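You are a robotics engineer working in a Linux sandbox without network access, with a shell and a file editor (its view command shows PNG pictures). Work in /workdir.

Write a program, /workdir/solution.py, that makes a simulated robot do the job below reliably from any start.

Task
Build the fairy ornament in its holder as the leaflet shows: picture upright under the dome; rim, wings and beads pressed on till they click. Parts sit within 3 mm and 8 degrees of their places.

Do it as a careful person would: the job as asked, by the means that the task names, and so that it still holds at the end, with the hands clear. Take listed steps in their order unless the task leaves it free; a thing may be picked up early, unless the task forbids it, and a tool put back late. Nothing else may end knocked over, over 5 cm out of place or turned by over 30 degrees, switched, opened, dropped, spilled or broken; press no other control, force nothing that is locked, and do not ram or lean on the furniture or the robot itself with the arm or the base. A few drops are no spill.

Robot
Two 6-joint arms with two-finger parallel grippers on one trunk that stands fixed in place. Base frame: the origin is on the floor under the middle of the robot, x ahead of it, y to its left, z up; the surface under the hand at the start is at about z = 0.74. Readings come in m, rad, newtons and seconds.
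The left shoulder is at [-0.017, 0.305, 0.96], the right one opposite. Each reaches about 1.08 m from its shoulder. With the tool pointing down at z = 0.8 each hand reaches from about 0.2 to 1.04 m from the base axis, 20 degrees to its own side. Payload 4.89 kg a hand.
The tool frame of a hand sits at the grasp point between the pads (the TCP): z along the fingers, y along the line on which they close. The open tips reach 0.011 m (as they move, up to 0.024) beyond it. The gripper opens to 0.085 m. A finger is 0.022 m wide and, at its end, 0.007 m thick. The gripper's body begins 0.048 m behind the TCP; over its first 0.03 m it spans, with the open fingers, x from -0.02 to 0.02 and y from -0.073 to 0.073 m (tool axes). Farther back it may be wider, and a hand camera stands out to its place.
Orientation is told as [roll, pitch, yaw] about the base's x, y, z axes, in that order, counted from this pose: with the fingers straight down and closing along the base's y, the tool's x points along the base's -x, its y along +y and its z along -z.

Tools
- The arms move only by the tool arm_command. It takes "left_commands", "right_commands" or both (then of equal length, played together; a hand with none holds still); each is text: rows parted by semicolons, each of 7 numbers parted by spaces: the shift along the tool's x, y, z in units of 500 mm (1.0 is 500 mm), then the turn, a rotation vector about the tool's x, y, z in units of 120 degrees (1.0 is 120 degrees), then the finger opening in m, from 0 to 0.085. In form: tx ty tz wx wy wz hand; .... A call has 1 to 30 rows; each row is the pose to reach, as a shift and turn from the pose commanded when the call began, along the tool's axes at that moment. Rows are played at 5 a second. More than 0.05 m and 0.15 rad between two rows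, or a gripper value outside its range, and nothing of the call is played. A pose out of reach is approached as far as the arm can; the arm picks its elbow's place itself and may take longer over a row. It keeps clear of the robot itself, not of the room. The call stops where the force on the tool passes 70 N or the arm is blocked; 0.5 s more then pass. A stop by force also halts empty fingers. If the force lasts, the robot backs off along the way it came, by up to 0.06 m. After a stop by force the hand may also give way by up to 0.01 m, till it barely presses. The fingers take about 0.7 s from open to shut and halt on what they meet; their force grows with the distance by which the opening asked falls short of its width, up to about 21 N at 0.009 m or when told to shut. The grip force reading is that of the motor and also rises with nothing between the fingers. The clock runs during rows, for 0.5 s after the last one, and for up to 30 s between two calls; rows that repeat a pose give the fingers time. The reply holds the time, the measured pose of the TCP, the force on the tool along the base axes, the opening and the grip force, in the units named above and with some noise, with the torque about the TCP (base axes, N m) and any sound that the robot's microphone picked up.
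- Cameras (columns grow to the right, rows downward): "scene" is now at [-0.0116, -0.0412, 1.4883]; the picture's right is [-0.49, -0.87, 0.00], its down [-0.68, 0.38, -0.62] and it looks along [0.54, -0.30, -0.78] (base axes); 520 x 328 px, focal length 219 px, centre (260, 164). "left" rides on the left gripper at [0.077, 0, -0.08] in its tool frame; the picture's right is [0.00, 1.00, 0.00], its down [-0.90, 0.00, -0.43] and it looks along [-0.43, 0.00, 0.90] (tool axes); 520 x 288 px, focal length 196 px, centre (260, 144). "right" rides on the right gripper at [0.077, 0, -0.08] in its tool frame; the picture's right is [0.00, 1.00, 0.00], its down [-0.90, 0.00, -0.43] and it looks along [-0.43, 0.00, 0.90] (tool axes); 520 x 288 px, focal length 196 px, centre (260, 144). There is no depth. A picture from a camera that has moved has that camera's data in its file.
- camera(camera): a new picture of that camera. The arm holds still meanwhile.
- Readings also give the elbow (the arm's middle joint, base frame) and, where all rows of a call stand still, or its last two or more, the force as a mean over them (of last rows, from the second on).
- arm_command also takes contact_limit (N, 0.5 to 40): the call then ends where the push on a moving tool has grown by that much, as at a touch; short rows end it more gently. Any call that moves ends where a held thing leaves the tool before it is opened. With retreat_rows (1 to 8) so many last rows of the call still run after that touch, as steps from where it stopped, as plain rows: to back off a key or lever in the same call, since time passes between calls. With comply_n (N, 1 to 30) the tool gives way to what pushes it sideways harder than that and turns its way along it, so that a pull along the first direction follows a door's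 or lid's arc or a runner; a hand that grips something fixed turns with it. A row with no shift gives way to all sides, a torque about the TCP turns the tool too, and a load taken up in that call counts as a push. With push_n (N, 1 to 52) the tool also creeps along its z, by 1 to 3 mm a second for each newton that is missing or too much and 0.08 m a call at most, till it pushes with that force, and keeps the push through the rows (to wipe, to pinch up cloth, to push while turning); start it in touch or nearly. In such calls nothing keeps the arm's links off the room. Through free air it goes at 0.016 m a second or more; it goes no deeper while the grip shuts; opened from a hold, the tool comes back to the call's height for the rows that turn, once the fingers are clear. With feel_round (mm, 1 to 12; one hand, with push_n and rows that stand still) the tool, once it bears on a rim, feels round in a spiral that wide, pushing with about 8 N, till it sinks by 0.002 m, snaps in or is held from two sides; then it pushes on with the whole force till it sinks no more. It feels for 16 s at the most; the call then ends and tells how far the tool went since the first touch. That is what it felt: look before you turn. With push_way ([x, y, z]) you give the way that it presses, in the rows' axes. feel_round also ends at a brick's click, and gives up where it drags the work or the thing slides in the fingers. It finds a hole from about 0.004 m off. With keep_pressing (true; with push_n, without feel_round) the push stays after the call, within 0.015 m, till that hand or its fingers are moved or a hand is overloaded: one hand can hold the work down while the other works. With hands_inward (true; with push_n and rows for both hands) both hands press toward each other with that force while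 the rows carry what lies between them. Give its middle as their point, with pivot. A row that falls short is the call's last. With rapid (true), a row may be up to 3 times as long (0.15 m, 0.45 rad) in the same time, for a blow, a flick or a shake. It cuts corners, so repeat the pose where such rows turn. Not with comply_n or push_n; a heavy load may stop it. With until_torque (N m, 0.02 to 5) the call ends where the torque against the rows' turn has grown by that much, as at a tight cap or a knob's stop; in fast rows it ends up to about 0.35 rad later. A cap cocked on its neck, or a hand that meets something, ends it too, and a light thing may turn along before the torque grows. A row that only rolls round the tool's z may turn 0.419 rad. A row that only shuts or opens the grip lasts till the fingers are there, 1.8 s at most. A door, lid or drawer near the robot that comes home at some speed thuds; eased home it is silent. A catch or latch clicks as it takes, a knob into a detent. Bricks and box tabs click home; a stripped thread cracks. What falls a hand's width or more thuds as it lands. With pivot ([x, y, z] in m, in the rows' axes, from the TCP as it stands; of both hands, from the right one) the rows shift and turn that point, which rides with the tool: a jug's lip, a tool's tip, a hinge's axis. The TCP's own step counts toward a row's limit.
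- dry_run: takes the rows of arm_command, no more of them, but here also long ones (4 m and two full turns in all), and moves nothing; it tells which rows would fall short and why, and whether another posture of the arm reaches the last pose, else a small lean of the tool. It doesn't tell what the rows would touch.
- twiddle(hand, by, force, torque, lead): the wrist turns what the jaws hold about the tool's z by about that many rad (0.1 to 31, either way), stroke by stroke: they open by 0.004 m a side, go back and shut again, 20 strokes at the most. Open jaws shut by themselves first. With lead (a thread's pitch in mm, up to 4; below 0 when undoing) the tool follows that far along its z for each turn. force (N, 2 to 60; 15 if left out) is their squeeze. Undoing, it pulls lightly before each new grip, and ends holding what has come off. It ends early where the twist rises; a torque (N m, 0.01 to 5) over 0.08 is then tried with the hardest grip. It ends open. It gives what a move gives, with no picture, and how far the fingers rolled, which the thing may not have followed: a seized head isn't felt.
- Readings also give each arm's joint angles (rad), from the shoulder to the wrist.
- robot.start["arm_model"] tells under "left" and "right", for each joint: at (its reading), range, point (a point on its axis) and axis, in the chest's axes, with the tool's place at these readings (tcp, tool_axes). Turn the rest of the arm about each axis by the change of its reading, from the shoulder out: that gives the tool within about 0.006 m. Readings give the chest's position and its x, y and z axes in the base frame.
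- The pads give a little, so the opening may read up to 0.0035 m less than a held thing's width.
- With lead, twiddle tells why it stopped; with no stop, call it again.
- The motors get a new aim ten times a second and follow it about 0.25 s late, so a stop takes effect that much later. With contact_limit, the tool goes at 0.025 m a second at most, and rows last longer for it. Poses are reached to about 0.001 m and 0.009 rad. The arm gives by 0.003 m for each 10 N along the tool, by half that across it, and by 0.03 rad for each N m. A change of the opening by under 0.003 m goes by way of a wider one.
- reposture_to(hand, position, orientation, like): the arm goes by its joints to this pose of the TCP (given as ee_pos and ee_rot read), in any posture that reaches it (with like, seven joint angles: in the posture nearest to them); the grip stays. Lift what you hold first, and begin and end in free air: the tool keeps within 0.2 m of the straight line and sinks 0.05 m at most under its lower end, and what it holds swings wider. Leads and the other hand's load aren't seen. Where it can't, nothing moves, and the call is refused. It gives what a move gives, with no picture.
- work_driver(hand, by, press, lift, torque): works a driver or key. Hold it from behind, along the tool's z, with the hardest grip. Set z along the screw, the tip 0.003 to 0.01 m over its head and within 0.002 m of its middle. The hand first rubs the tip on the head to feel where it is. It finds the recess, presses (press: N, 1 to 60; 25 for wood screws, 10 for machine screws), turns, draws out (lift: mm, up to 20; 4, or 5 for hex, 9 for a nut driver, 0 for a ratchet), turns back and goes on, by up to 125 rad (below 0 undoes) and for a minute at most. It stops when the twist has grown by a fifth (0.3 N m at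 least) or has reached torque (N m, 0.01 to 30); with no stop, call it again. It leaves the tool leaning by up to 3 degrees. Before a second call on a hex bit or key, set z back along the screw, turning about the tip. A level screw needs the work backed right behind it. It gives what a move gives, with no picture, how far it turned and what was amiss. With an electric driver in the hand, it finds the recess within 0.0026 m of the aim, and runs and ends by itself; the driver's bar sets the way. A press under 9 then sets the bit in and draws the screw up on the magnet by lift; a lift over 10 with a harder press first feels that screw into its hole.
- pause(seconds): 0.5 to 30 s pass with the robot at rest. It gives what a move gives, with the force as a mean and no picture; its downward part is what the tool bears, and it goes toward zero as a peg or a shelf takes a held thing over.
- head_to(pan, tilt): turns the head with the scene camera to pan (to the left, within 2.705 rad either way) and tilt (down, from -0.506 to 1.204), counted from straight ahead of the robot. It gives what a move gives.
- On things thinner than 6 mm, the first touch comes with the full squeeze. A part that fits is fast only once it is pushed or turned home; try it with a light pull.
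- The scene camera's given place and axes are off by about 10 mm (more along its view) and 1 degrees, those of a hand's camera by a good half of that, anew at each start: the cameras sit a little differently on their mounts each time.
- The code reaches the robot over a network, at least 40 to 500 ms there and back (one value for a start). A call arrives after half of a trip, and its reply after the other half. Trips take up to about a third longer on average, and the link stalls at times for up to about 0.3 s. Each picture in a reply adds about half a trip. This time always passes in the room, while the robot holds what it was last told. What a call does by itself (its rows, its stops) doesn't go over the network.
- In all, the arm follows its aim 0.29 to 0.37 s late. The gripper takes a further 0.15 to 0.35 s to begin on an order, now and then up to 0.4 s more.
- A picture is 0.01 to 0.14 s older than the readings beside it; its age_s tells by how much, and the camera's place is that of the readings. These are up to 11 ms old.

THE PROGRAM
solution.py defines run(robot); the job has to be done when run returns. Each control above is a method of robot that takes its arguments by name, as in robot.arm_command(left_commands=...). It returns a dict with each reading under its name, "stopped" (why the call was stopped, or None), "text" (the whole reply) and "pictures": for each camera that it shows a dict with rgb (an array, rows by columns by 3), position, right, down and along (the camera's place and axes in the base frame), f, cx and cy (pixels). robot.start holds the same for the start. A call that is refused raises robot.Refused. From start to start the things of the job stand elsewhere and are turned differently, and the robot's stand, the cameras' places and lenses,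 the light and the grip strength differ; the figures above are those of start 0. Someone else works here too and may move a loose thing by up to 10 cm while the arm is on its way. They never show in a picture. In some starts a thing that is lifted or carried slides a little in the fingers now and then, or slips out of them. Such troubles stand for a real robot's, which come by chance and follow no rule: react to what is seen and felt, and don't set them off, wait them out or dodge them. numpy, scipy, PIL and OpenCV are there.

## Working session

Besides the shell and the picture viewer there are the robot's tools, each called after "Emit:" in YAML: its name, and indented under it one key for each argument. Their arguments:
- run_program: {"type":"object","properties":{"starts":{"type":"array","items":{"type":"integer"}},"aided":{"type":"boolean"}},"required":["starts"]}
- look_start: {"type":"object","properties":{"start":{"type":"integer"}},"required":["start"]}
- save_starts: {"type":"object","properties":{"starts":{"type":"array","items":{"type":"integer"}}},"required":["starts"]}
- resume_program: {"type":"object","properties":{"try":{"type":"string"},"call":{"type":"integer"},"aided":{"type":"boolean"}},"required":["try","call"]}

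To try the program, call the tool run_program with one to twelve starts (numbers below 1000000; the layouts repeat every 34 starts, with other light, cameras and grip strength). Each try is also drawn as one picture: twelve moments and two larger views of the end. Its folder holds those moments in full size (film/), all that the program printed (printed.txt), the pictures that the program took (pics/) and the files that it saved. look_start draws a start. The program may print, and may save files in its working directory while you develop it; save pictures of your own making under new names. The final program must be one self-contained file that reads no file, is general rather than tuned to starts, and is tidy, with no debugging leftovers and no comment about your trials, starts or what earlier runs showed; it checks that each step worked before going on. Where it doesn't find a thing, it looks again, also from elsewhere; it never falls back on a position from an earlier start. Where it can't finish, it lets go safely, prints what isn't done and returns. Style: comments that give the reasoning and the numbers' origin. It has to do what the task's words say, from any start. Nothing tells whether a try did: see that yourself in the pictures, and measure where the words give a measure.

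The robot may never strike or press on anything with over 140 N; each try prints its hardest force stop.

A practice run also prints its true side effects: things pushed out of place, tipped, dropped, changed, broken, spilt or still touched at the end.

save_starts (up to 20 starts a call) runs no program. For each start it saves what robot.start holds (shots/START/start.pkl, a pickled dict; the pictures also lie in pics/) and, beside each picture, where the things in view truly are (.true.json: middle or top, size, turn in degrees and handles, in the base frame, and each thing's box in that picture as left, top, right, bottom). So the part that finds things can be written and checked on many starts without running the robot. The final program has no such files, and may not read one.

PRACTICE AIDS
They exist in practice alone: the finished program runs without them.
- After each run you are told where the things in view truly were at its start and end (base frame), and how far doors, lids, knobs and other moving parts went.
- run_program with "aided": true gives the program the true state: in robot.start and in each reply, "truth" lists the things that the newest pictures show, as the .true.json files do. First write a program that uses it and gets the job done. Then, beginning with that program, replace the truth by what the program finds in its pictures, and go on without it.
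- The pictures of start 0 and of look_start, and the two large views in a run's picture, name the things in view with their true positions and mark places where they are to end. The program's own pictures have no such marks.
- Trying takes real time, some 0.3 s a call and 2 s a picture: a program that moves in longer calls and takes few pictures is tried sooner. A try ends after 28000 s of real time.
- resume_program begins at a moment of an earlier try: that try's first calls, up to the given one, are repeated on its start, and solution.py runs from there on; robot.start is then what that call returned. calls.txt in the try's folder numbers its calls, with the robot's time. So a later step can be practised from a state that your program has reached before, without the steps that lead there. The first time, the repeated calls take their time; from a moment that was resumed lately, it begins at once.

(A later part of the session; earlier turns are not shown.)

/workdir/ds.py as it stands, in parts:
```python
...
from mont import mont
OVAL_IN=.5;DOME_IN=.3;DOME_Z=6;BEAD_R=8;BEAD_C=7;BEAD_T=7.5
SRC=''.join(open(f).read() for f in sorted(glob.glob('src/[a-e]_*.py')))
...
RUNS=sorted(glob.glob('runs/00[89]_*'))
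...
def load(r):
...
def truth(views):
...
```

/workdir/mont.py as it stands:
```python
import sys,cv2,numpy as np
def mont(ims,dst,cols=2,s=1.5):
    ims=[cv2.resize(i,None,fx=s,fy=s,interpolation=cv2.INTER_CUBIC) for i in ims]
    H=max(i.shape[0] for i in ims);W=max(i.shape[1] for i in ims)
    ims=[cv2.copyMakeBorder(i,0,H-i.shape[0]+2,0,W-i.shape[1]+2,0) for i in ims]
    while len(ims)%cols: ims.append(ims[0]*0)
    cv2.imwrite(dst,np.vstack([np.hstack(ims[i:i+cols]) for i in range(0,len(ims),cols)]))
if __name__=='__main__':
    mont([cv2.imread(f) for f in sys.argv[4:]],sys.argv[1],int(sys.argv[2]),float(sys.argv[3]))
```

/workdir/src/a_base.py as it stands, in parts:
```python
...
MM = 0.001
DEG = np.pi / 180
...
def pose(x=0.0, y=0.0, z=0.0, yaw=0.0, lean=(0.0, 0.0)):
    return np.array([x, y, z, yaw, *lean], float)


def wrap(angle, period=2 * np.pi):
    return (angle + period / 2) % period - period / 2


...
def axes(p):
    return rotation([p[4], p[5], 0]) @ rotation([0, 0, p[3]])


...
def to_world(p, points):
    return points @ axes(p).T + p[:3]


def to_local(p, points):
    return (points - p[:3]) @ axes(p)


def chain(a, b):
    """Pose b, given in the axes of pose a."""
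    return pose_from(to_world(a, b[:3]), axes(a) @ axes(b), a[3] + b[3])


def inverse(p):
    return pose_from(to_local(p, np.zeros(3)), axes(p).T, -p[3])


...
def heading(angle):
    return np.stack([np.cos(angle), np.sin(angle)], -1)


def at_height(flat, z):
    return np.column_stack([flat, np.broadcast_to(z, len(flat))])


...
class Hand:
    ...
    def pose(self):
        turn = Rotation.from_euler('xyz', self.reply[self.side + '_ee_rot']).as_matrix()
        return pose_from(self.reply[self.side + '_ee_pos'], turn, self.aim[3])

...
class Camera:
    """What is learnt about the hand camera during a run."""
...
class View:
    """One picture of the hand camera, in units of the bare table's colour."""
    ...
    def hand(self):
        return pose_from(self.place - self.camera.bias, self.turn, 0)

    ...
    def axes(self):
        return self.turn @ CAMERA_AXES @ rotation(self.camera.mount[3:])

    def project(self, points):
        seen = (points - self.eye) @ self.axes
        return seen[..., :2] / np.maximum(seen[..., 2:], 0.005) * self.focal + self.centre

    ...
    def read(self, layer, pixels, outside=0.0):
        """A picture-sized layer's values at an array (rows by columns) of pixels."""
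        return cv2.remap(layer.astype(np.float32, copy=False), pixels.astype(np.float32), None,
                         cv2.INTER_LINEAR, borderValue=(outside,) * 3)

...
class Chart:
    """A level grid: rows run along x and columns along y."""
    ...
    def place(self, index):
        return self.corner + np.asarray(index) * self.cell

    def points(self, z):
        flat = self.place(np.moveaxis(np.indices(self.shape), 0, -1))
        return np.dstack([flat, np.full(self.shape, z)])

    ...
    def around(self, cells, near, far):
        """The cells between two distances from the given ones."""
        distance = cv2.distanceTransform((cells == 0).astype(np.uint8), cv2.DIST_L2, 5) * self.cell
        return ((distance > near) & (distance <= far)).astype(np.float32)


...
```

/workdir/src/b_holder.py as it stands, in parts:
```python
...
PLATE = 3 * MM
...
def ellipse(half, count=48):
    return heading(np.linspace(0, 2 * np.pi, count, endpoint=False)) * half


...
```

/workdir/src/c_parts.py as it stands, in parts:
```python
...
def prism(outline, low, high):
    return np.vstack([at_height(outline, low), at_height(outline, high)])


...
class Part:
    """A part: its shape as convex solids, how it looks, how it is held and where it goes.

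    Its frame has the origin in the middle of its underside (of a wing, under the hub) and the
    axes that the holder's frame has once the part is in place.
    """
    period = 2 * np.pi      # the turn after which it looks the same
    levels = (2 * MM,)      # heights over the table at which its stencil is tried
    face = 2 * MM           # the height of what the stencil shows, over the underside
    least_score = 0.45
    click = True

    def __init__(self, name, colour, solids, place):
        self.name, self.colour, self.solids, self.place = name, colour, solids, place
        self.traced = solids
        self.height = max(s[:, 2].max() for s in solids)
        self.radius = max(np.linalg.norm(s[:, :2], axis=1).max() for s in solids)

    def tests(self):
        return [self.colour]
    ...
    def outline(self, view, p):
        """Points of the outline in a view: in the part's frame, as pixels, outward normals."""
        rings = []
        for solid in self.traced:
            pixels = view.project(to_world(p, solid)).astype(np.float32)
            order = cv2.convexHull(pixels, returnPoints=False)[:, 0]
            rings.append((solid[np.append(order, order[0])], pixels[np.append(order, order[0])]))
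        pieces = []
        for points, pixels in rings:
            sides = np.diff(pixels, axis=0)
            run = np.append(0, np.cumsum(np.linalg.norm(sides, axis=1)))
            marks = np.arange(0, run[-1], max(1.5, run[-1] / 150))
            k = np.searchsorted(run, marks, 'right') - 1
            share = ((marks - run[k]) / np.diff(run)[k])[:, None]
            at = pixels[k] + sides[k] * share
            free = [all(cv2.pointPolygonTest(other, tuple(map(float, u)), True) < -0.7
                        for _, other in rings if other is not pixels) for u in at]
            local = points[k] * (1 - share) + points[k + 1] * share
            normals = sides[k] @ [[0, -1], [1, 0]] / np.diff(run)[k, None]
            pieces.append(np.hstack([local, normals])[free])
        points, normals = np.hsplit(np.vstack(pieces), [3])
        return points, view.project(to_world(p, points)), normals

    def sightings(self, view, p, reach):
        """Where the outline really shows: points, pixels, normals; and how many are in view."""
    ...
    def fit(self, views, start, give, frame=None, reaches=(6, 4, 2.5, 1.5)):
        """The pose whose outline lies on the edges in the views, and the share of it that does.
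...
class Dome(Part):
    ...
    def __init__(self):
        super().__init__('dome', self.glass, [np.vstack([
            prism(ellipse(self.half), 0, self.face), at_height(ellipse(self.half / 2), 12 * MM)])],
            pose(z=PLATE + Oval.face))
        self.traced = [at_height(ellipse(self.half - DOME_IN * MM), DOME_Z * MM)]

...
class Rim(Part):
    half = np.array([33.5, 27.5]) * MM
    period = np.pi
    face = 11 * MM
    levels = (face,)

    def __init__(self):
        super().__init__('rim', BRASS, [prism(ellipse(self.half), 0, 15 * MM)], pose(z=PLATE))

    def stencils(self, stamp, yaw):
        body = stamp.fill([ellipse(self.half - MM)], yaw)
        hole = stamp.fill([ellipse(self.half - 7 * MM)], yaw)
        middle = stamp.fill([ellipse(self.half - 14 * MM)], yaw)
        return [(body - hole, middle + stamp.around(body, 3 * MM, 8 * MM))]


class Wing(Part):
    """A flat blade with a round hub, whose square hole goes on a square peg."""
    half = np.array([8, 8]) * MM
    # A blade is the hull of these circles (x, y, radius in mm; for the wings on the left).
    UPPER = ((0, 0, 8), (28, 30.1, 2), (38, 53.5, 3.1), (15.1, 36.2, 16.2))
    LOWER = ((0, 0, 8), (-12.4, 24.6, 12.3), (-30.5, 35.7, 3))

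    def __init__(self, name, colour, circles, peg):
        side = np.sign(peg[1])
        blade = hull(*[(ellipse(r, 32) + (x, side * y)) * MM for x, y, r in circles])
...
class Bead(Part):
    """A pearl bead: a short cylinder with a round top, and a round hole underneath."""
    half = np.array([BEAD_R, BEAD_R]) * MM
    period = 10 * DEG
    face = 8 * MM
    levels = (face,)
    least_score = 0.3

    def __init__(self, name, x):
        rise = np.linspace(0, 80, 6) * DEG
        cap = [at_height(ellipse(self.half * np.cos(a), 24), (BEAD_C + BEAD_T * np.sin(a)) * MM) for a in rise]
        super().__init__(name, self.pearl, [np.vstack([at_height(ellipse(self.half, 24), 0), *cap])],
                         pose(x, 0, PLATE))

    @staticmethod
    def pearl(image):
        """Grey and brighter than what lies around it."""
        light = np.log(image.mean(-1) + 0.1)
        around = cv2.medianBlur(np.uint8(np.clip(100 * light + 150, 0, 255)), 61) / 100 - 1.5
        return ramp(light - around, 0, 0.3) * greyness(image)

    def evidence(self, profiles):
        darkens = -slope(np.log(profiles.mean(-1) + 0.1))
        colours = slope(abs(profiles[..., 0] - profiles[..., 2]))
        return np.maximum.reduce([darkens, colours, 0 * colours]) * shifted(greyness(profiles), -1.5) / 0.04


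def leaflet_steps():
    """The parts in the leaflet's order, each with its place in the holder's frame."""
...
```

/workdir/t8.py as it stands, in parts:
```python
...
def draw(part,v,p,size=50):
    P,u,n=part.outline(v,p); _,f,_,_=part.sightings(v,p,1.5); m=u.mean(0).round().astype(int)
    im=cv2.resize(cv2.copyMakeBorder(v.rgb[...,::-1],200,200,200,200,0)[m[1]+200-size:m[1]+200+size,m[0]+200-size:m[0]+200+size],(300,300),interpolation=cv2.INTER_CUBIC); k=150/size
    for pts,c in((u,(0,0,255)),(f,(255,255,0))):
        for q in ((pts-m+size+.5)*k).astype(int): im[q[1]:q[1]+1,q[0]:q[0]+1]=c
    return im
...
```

View /workdir/v/a.png

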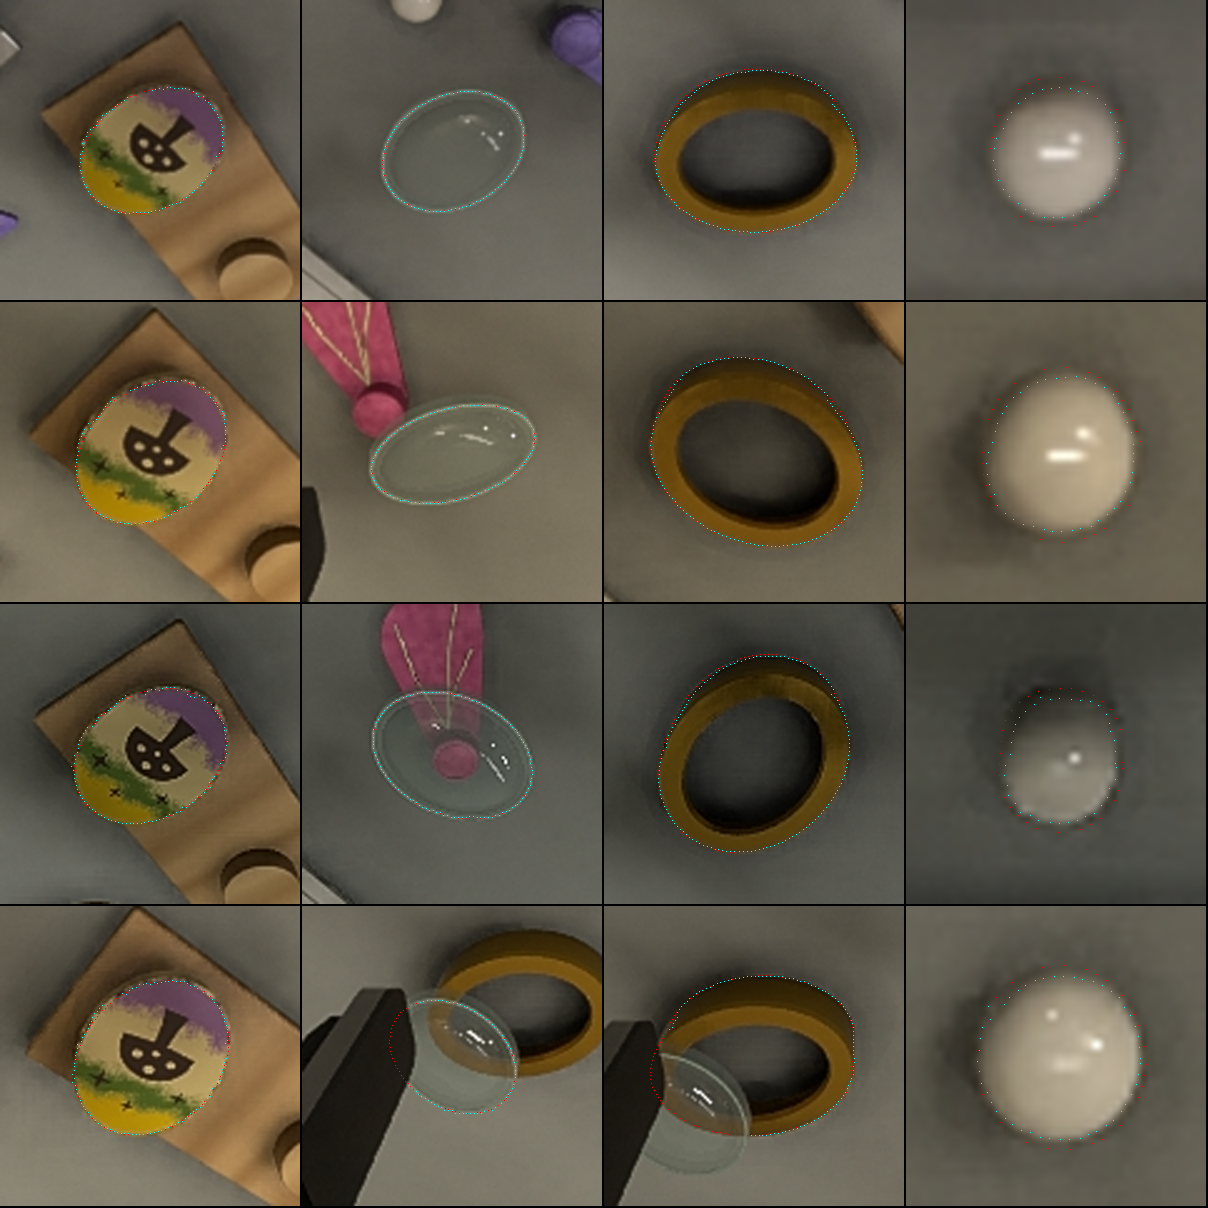

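```bash
cd /workdir && python - <<'E'
s=open('src/c_parts.py').read()
s=s.replace("""    least_score = 0.45
    click = True
""","""    lowest = -1.0           # the outline is not traced below this, where it lies in shadow
    least_score = 0.45
    click = True
""")
s=s.replace("pieces.append(np.hstack([local, normals])[free])","pieces.append(np.hstack([local, normals])[free & (local[:, 2] > self.lowest)])")
s=s.replace("""    face = 11 * MM
    levels = (face,)
""","""    face = 11 * MM
    levels = (face,)
    lowest = 3 * MM
""")
s=s.replace("""        return [(body - hole, middle + stamp.around(body, 3 * MM, 8 * MM))]
""","""        return [(body - hole, middle + stamp.around(body, 3 * MM, 8 * MM))]

    def outline(self, view, p):
        \"\"\"The outer outline, and the near half of the lip, where one looks past it.\"\"\"
        lip = at_height(ellipse(self.half - RIM_LIP * MM, 90), self.height)
        pixels = view.project(to_world(p, lip))
        sides = np.roll(pixels, -1, 0) - np.roll(pixels, 1, 0)
        normals = sides @ [[0, -1], [1, 0]] / np.linalg.norm(sides, axis=1, keepdims=True)
        near = ((to_local(p, view.eye) - lip)[:, :2] * lip[:, :2]).sum(1) > 0
        return [np.vstack([outer, inner[near]])
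                for outer, inner in zip(super().outline(view, p), (lip, pixels, normals))]
""")
s=s.replace("""    face = 8 * MM
    levels = (face,)
""","""    face = 8 * MM
    levels = (face,)
    lowest = 4 * MM
""")
open('src/c_parts.py','w').write(s)
E
sed -i 's/^OVAL_IN=/RIM_LIP=6.5;OVAL_IN=/' ds.py
cat > t9.py <<'E'
import ds
from ds import *
NAMES={'oval':'dusted clay oval','dome':'glass dome','rim':'brass rim','top bead':'pearl bead'}
D=[load(r) for r in RUNS]
def test(k,**kw):
    for a,b in kw.items():
        if a=='RH': Rim.half=np.array(b)*MM
        elif a=='BEAD_R': Bead.half=np.array([b,b])*MM
        else: setattr(ds,a,b)
    part=leaflet_steps()[k]; n=NAMES[part.name]; E=[];R=[]
    for V,h in D:
        T=truth(V)
        for v in V:
            if v.tag!=n: continue
            tp=min((p for m,p in T if m==n),key=lambda p:np.linalg.norm(v.project(p[:3])-[260,110])).copy()
            tp[2]=round(tp[2],3) if k<2 else .74; tp[2]-=.0002
            a,q=part.fit([v],tp+[.001,.001,0,.05,0,0],np.array([.01,.01,.00001,.5,.0001,.0001]))
            if q<.5: continue
            d=(a-tp); d[:2]=d[:2]@axes(v.hand)[:2,:2]; E.append([*d[:2]*1000,wrap(d[3],part.period)/DEG,q])
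            P,f,nn,_=part.sightings(v,a,1.5); R.append(np.median(((f-v.project(to_world(a,P)))*nn).sum(1)))
    print(part.name,kw,len(E),'mean',np.mean(E,0),'std',np.std(E,0),'out %.2f'%np.mean(R))
for l in (5.5,6,6.5,7,7.5): test(2,RIM_LIP=l)
for r,c,t in((8,7,7.5),(7.7,7,7.5),(7.5,7,7.5),(7.7,6.5,7.7),(7.7,7.5,7.5)): test(7,BEAD_R=r,BEAD_C=c,BEAD_T=t)
for i in(.2,.5,.8): test(0,OVAL_IN=i)
for i in(0,.3,.6): test(1,DOME_IN=i)
E
time python t9.py
```

```text
rim {'RIM_LIP': 5.5} 14 mean [-0.89 -0.17  0.63  0.64] std [1.18 0.64 7.13 0.06] out -0.08
rim {'RIM_LIP': 6} 15 mean [-0.93  0.05  3.8   0.64] std [0.84 0.74 6.15 0.07] out -0.12
rim {'RIM_LIP': 6.5} 16 mean [-0.9   0.05  4.49  0.64] std [0.93 0.63 4.03 0.07] out -0.10
rim {'RIM_LIP': 7} 18 mean [-0.61 -0.01  3.57  0.65] std [1.04 0.55 4.44 0.09] out -0.09
rim {'RIM_LIP': 7.5} 18 mean [-0.67 -0.16  2.09  0.7 ] std [0.82 0.42 5.27 0.11] out -0.15
top bead {'BEAD_R': 8, 'BEAD_C': 7, 'BEAD_T': 7.5} 26 mean [0.25 0.08 0.26 0.99] std [0.54 0.38 3.25 0.02] out -0.38
top bead {'BEAD_R': 7.7, 'BEAD_C': 7, 'BEAD_T': 7.5} 26 mean [0.27 0.08 0.11 0.99] std [0.55 0.4  2.99 0.02] out -0.08
top bead {'BEAD_R': 7.5, 'BEAD_C': 7, 'BEAD_T': 7.5} 26 mean [0.45 0.09 0.62 0.99] std [0.51 0.39 3.57 0.02] out 0.00
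top bead {'BEAD_R': 7.7, 'BEAD_C': 6.5, 'BEAD_T': 7.7} 26 mean [0.44 0.08 0.1  0.99] std [0.59 0.39 3.14 0.02] out -0.07
top bead {'BEAD_R': 7.7, 'BEAD_C': 7.5, 'BEAD_T': 7.5} 26 mean [0.1  0.08 0.65 0.99] std [0.49 0.4  3.11 0.02] out -0.11
oval {'OVAL_IN': 0.2} 18 mean [ 0.06 -0.27 -0.05  0.87] std [0.37 0.32 0.59 0.03] out -0.03
oval {'OVAL_IN': 0.5} 18 mean [-0.01 -0.27 -0.01  0.8 ] std [0.35 0.33 0.87 0.06] out 0.25
oval {'OVAL_IN': 0.8} 16 mean [-0.17 -0.23  1.21  0.61] std [0.47 0.43 1.94 0.07] out 0.45
dome {'DOME_IN': 0} 15 mean [ 0.08 -0.02  0.27  0.93] std [0.17 0.28 1.97 0.13] out -0.25
dome {'DOME_IN': 0.3} 15 mean [-0.08  0.01  0.08  0.93] std [0.22 0.26 1.31 0.13] out -0.04
dome {'DOME_IN': 0.6} 14 mean [-0.28  0.01 -0.09  0.92] std [0.33 0.29 1.34 0.12] out 0.21
real	0m34.352s
user	0m33.362s
sys	0m1.142s
```

```bash
cd /workdir && sed -i 's/OVAL_IN=.5/OVAL_IN=.2/; s/BEAD_R=8;BEAD_C=7;/BEAD_R=7.7;BEAD_C=7.5;/' ds.py && cat > t7.py <<'E'
from ds import *
ims=[]
for r in RUNS[:3]:
    V,h=load(r); T=truth(V)
    for v in [v for v in V if v.tag=='brass rim']:
        p=[p for n,p in T if n=='brass rim'][0].copy(); p[2]=.74
        ch=Chart((0,0),(.042,.042),.0002); P=to_world(p,ch.points(.015)); im=v.read(v.image,v.project(P))
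        im=(np.clip(im[...,::-1]*.7,0,1)**.7*255).astype(np.uint8)
        for hf in((33.5,27.5),(27,21)):
            for q in ((ellipse(np.array(hf)*MM,90)-ch.corner)/ch.cell).round().astype(int): im[q[0],q[1]]=(0,0,255)
        ims.append(im)
mont(ims,'v/a.png',3,1)
E
python t7.py
```

```text
(no output)
```

View /workdir/v/a.png

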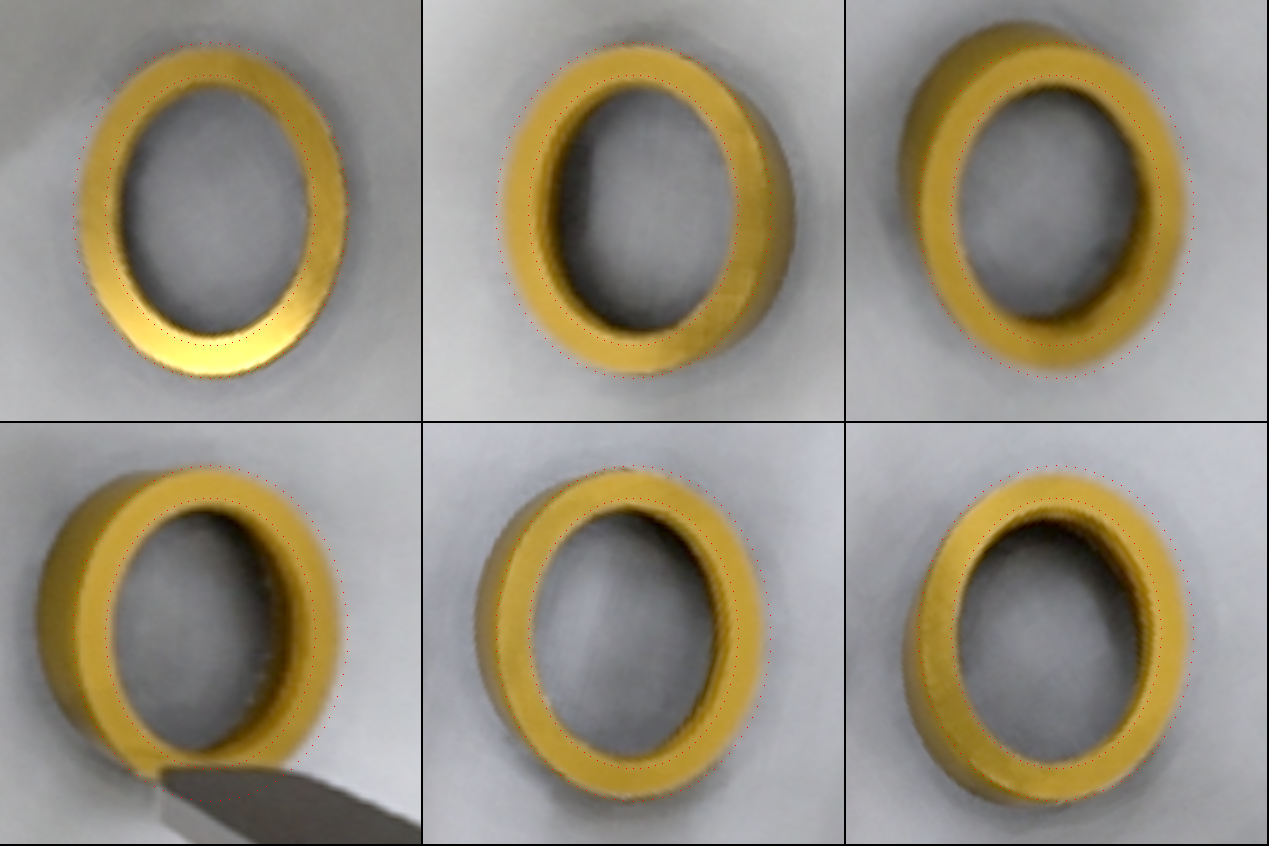

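```bash
cd /workdir && python - <<'E'
s=open('src/c_parts.py').read()
s=s.replace("""[prism(ellipse(self.half), 0, 15 * MM)], pose(z=PLATE))
""","""[prism(ellipse(self.half), 0, 15 * MM)], pose(z=PLATE))
        # The top slopes down from the lip to the outer edge.
        self.traced = [prism(ellipse(self.half - RIM_IN * MM), 0, RIM_H * MM)]
""").replace("RIM_LIP * MM, 90), self.height)","RIM_LIP * MM, 90), LIP_Z * MM)")
open('src/c_parts.py','w').write(s)
s=open('t9.py').read()
s=s[:s.index('for l in')]+'''for h in (11.5,12.5,13.5):
    for l,z,i in((8.5,14.5,0),(8.5,14.5,.4),(8.2,14,.2)): test(2,RIM_H=h,RIM_LIP=l,LIP_Z=z,RIM_IN=i)
'''
open('t9.py','w').write(s)
E
sed -i 's/^RIM_LIP=6.5/RIM_LIP=8.5;LIP_Z=14.5;RIM_H=12.5;RIM_IN=0/' ds.py; python t9.py
```

```text
rim {'RIM_H': 11.5, 'RIM_LIP': 8.5, 'LIP_Z': 14.5, 'RIM_IN': 0} 18 mean [ 1.65 -0.03  3.34  0.74] std [1.2  0.47 5.36 0.08] out 0.03
rim {'RIM_H': 11.5, 'RIM_LIP': 8.5, 'LIP_Z': 14.5, 'RIM_IN': 0.4} 17 mean [ 2.07 -0.16  1.17  0.7 ] std [1.31 0.41 4.22 0.06] out 0.09
rim {'RIM_H': 11.5, 'RIM_LIP': 8.2, 'LIP_Z': 14, 'RIM_IN': 0.2} 18 mean [ 1.78 -0.15  1.55  0.75] std [1.17 0.4  2.98 0.1 ] out 0.07
rim {'RIM_H': 12.5, 'RIM_LIP': 8.5, 'LIP_Z': 14.5, 'RIM_IN': 0} 18 mean [ 0.73 -0.04  3.25  0.79] std [0.92 0.38 4.58 0.09] out 0.01
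rim {'RIM_H': 12.5, 'RIM_LIP': 8.5, 'LIP_Z': 14.5, 'RIM_IN': 0.4} 18 mean [ 1.19 -0.04  2.23  0.75] std [0.97 0.4  3.98 0.08] out 0.07
rim {'RIM_H': 12.5, 'RIM_LIP': 8.2, 'LIP_Z': 14, 'RIM_IN': 0.2} 18 mean [ 0.98 -0.1   2.03  0.86] std [0.86 0.38 2.75 0.1 ] out 0.05
rim {'RIM_H': 13.5, 'RIM_LIP': 8.5, 'LIP_Z': 14.5, 'RIM_IN': 0} 18 mean [-0.08 -0.07  2.38  0.91] std [0.6  0.31 3.34 0.08] out -0.05
rim {'RIM_H': 13.5, 'RIM_LIP': 8.5, 'LIP_Z': 14.5, 'RIM_IN': 0.4} 18 mean [ 0.26 -0.05  1.74  0.88] std [0.63 0.34 2.36 0.09] out 0.04
rim {'RIM_H': 13.5, 'RIM_LIP': 8.2, 'LIP_Z': 14, 'RIM_IN': 0.2} 18 mean [ 0.26 -0.13  1.21  0.95] std [0.57 0.31 1.86 0.08] out -0.02
```

```bash
cd /workdir && python - <<'E'
s=open('t9.py').read()
s=s[:s.index('for h in (11.5')]+'''for h,l,z,i in((14,8.2,14,.2),(14,8,14,.4),(14.5,8,14,.4),(14,8.2,14.5,.5),(14.5,8.2,14.5,.7),(14,7.8,13.5,.3),(14,8.2,13.5,.5)): test(2,RIM_H=h,RIM_LIP=l,LIP_Z=z,RIM_IN=i)
'''
open('t9.py','w').write(s)
E
python t9.py
```

```text
rim {'RIM_H': 14, 'RIM_LIP': 8.2, 'LIP_Z': 14, 'RIM_IN': 0.2} 18 mean [ 0.02 -0.15  1.04  0.95] std [0.51 0.29 1.83 0.08] out -0.06
rim {'RIM_H': 14, 'RIM_LIP': 8, 'LIP_Z': 14, 'RIM_IN': 0.4} 18 mean [ 0.24 -0.13  0.54  0.95] std [0.5  0.29 0.99 0.08] out -0.03
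rim {'RIM_H': 14.5, 'RIM_LIP': 8, 'LIP_Z': 14, 'RIM_IN': 0.4} 18 mean [ 0.   -0.14  0.63  0.94] std [0.48 0.28 1.09 0.09] out -0.08
rim {'RIM_H': 14, 'RIM_LIP': 8.2, 'LIP_Z': 14.5, 'RIM_IN': 0.5} 18 mean [ 0.06 -0.09  0.87  0.96] std [0.47 0.3  1.32 0.08] out 0.03
rim {'RIM_H': 14.5, 'RIM_LIP': 8.2, 'LIP_Z': 14.5, 'RIM_IN': 0.7} 18 mean [-0.1  -0.09  0.27  0.96] std [0.4  0.29 0.64 0.08] out 0.03
rim {'RIM_H': 14, 'RIM_LIP': 7.8, 'LIP_Z': 13.5, 'RIM_IN': 0.3} 18 mean [ 0.42 -0.17  0.68  0.94] std [0.6  0.32 1.   0.1 ] out -0.08
rim {'RIM_H': 14, 'RIM_LIP': 8.2, 'LIP_Z': 13.5, 'RIM_IN': 0.5} 18 mean [ 0.3  -0.14  0.23  0.96] std [0.55 0.3  0.64 0.08] out -0.01
```

```bash
cd /workdir && python - <<'E'
s=open('src/c_parts.py').read()
s=s.replace("""        # The top slopes down from the lip to the outer edge.
        self.traced = [prism(ellipse(self.half - RIM_IN * MM), 0, RIM_H * MM)]""","""        # The edges are rounded, so the outline shows a little inside them.
        self.traced = [prism(ellipse(self.half - 0.7 * MM), 0, 14.5 * MM)]""")
s=s.replace("RIM_LIP * MM, 90), LIP_Z * MM)","8.2 * MM, 90), 14.5 * MM)").replace("OVAL_IN","0.2").replace("DOME_IN * MM), DOME_Z * MM)","0.3 * MM), self.face)").replace("BEAD_R, BEAD_R","7.7, 7.7")
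s=s.replace("""        cap = [at_height(ellipse(self.half * np.cos(a), 24), (BEAD_C + BEAD_T * np.sin(a)) * MM) for a in rise]
""","""        cap = [at_height(ellipse(self.half * np.cos(a), 24), 7.5 * MM * (1 + np.sin(a))) for a in rise]
""")
open('src/c_parts.py','w').write(s)
E
sed -i '/^RIM_LIP=/d' ds.py
cat > t9.py <<'E'
from ds import *
from t8 import draw
for part in leaflet_steps()[3:7]:
    E=[]
    for r in RUNS:
        V,h=load(r); T=truth(V); tp=[p for m,p in T if m==part.name][0].copy(); tp[2]=h[2]-.0178; e=[]
        for v in V:
            if np.linalg.norm(v.eye-tp[:3])>.21 or v.read(v.clear,v.project(to_world(tp,part.solids[0]))[None]).min()<1: continue
            a,q=part.fit([v],tp+[.001,.001,0,.05,0,0],np.array([.01,.01,.00001,.5,.0001,.0001]))
            d=(a-tp); e.append([*d[:2]*1000,d[3]/DEG,q,*heading(v.hand[3])])
        if len(e)>1:
            e=np.array(e); e[:,:2]-=e[:,:2].mean(0); E+=list(e)
    E=np.array(E); print(part.name,len(E),E.mean(0)[:4],E.std(0)[:4],E[:,3].min())
L=pickle.load(open('runs/006_start0/log.pkl','rb'))+pickle.load(open('runs/007_start0/log.pkl','rb'))
cam=Camera(); cam.white=np.median(L[0]['rgb'][:140].reshape(-1,3),0).astype(np.float32); cam.bias=np.array([.00068,.00081,-.00073]); cam.mount=np.array([-4.46,1.79,1.6,-.94,-6.83,4.53])*MM
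P=leaflet_steps(); ims=[]
for k,idx in((0,(5,6,7)),(1,(9,10,11)),(2,(13,15,16)),(3,(18,20,21)),(4,(23,24,25)),(5,(27,28)),(6,(31,32,33)),(7,(40,41,42,44,45,46))):
    part=P[k]
    for i in idx:
        q=L[i]; w=q['read']['right_gripper_width']; v=View(q,w,cam); v.rgb=q['rgb']; hand=v.hand
        if 'shut' in q['tag']:
            n={0:'dusted clay oval',1:'glass dome',2:'brass rim',7:'pearl bead'}.get(k,part.name); v.truth=L[0]['truth']+L[max(i-1,0)]['truth']+q['truth']
            tp=min((p for m,p in truth([v]) if m==n),key=lambda p:np.linalg.norm(p[:2]-hand[:2])); tp[2]=round(tp[2],3)
            rel=chain(inverse(hand),tp); rel[1]=0
            if k<3: rel[3]=0
        a,s=part.fit([v],rel,np.array([.004,.0005,.002,.1,.01,.1]),frame=hand)
        print(q['tag'],'rel',rel[:3]*1000,'d',(a-rel)[:3]*1000,(a-rel)[3:]/DEG,'q %.2f'%s)
        if 'over' in q['tag']: ims.append(draw(part,v,chain(hand,a),25 if k==7 else 75))
mont(ims,'v/a.png',5,1)
E
python t9.py
```

```text
pink wing 13 [-0.   0.  -0.2  0.9] [0.22 0.59 0.51 0.08] 0.7567567567567568
purple wing 3 [-0.   -0.   -0.11  0.91] [0.07 0.13 0.22 0.07] 0.8308823529411765
yellow wing 2 [ 0.    0.   -1.21  0.82] [0.14 0.12 0.51 0.03] 0.7849462365591398
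green wing 2 [ 0.    0.   -0.05  1.  ] [0.42 0.57 0.13 0.  ] 1.0
oval shut rel [ -0.88   0.   -24.04] d [0.95 0.   0.16] [0.15 0.01 1.69] q 0.94
oval over rel [ -0.88   0.   -24.04] d [ 1.37 -0.07 -0.23] [1.1  0.02 0.84] q 0.92
oval touch rel [ -0.88   0.   -24.04] d [0.99 0.25 3.44] [-1.04 -0.02 -7.19] q 0.66
dome shut rel [  0.85   0.   -23.16] d [-0.15  0.07  0.16] [-0.24  0.    0.1 ] q 1.00
dome over rel [  0.85   0.   -23.16] d [-0.06  0.1   0.06] [-0.23 -0.    0.08] q 1.00
dome touch rel [  0.85   0.   -23.16] d [-0.05  0.09  0.04] [-0.47 -0.   -0.04] q 1.00
rim shut rel [  0.5    0.   -25.24] d [ 0.42  0.02 -0.38] [ 0.05  0.03 -1.31] q 0.95
rim over rel [  0.5    0.   -25.24] d [-0.    0.1   0.12] [-0.47 -0.   -1.17] q 0.91
rim touch rel [  0.5    0.   -25.24] d [-0.52  0.06  0.67] [-0.74 -0.04 -0.67] q 0.98
pink shut rel [ -0.75   0.   -28.45] d [ 1.56  0.32 -1.84] [-0.65 -0.15  1.56] q 1.00
pink over rel [ -0.75   0.   -28.45] d [ 1.12 -0.01 -0.87] [-0.28  0.01  0.73] q 0.98
pink touch rel [ -0.75   0.   -28.45] d [ 1.56 -0.05 -0.65] [ 2.77  0.17 -1.95] q 0.96
purple shut rel [ -1.31   0.   -29.13] d [ 2.42 -0.07 -1.23] [0.12 0.15 0.14] q 0.98
purple over rel [ -1.31   0.   -29.13] d [ 2.32  0.   -1.75] [-0.09 -0.05  1.76] q 0.95
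purple touch rel [ -1.31   0.   -29.13] d [ 2.12  0.09 -1.34] [ 0.   -0.04  1.46] q 0.98
yellow shut rel [ -2.28   0.   -30.12] d [ 1.75  0.1  -1.65] [-0.47  0.2   3.13] q 0.99
yellow over rel [ -2.28   0.   -30.12] d [ 1.98  0.11 -1.98] [-0.22  0.13  2.43] q 0.96
green shut rel [  3.16   0.   -27.72] d [ 0.37  0.38 -0.54] [-0.73 -0.14 -1.51] q 0.97
green over rel [  3.16   0.   -27.72] d [ 0.16 -0.39  0.34] [-1.01  0.05 -0.72] q 0.97
green touch rel [  3.16   0.   -27.72] d [ 0.07 -0.4   0.34] [-0.78  0.06  0.1 ] q 0.91
bead shut rel [ -0.45   0.   -29.17] d [0.84 0.01 0.21] [ 0.   -0.   -0.32] q 0.45
bead over rel [ -0.45   0.   -29.17] d [1.06 0.04 0.23] [ 0.03 -0.01  0.17] q 0.45
bead touch rel [ -0.45   0.   -29.17] d [1.   0.08 0.19] [ 0.16 -0.01  0.51] q 0.45
bead shut rel [  0.39   0.   -28.64] d [1.61 0.03 0.38] [ 0.2  -0.01 -0.1 ] q 0.45
bead over rel [  0.39   0.   -28.64] d [ 1.57 -0.01  0.38] [ 0.1   0.   -0.07] q 0.35
bead touch rel [  0.39   0.   -28.64] d [1.57 0.01 0.37] [ 0.08 -0.   -0.1 ] q 0.45
```

View /workdir/v/a.png

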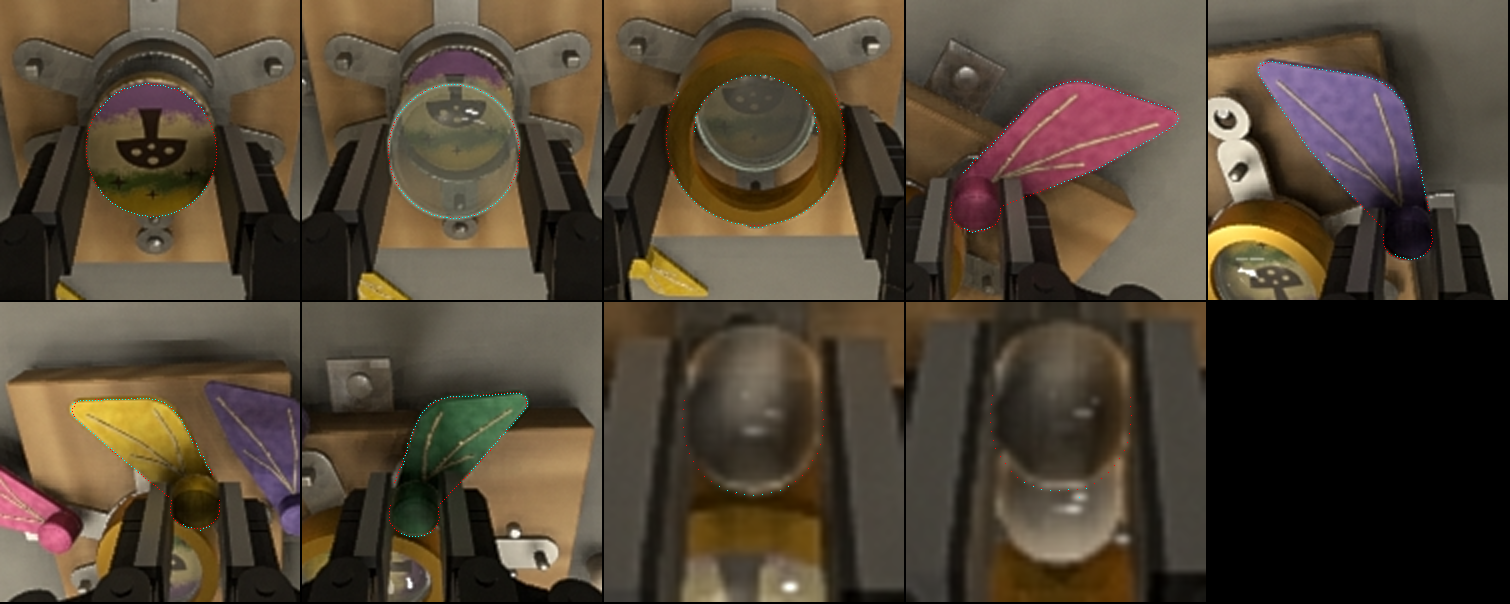

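```bash
cd /workdir && cat > t10.py <<'E'
from ds import *
L=pickle.load(open('runs/005_start0/log.pkl','rb'))
cam=Camera(); cam.white=np.median(L[28]['rgb'][:140].reshape(-1,3),0).astype(np.float32); cam.bias=np.array([.00068,.00081,-.00073]); cam.mount=np.array([-4.46,1.79,1.6,-.94,-6.83,4.53])*MM
V=[View(q,.085,cam) for q in L]
for v,q in zip(V,L): v.truth=q['truth']; v.tag=q['tag']
D=[(V,pose(z=.7577))]+[load(r) for r in RUNS]
P=leaflet_steps()
for ks,circ in(((3,4),Wing.UPPER),((5,6),Wing.LOWER)):
    items=[]
    for V,h in D:
        T=truth(V)
        for k in ks:
            tp=[p for m,p in T if m==P[k].name][0].copy(); tp[2]=h[2]-.018
            U=[v for v in V if np.linalg.norm(v.eye-tp[:3])<.19 and v.read(v.clear,v.project(to_world(tp,P[k].solids[0]))[None]).min()==1]
            if len(U)>1: items.append([k,U[:5],tp])
    def score(sc,grow,bh,hr):
        W={}
        for k in ks:
            w=Wing(P[k].name,P[k].colour,[(x*sc,y*sc,r*sc+grow) if (x,y)!=(0,0) else (0,0,hr) for x,y,r in circ],P[k].place[:2])
            w.solids[0][w.solids[0][:,2]>0,2]=bh*MM; w.solids[1][:,:2]*=hr/8; W[k]=w
        R=[]
        for k,U,tp in items:
            a,q=W[k].fit(U,tp,np.array([.01,.01,.00001,.5,.0001,.0001]),reaches=(3,1.5))
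            for v in U:
                Q,f,n,_=W[k].sightings(v,a,1.5); R+=list(((f-v.project(to_world(a,Q)))*n).sum(1))
        return np.mean(np.minimum(np.abs(R),.8))
    x=np.array([1,0,2.5,8.]); best=score(*x); print(len(items),best)
    for it in range(3):
        for j,st in enumerate((.006,.12,.4,.15)):
            for s in(1,-1):
                y=x.copy(); y[j]+=s*st; e=score(*y)
                if e<best: best,x=e,y; break
        print(x,'%.3f'%x[0],best)
E
time python t10.py
```

```text
7 0.30761022093999835
[0.99 0.   2.9  7.85] 0.994 0.25982131577773243
[ 0.99 -0.12  3.3   7.85] 0.994 0.24154977529472876
[ 0.99 -0.12  3.3   7.85] 0.994 0.24154977529472876
2 0.24663338109668093
[ 1.   -0.12  2.9   8.  ] 1.000 0.22122849135326092
[ 1.   -0.12  3.3   8.  ] 1.000 0.21211439609289637
[ 1.   -0.24  3.3   8.  ] 1.000 0.20142486849712027
real	0m29.084s
user	0m27.238s
sys	0m1.532s
```

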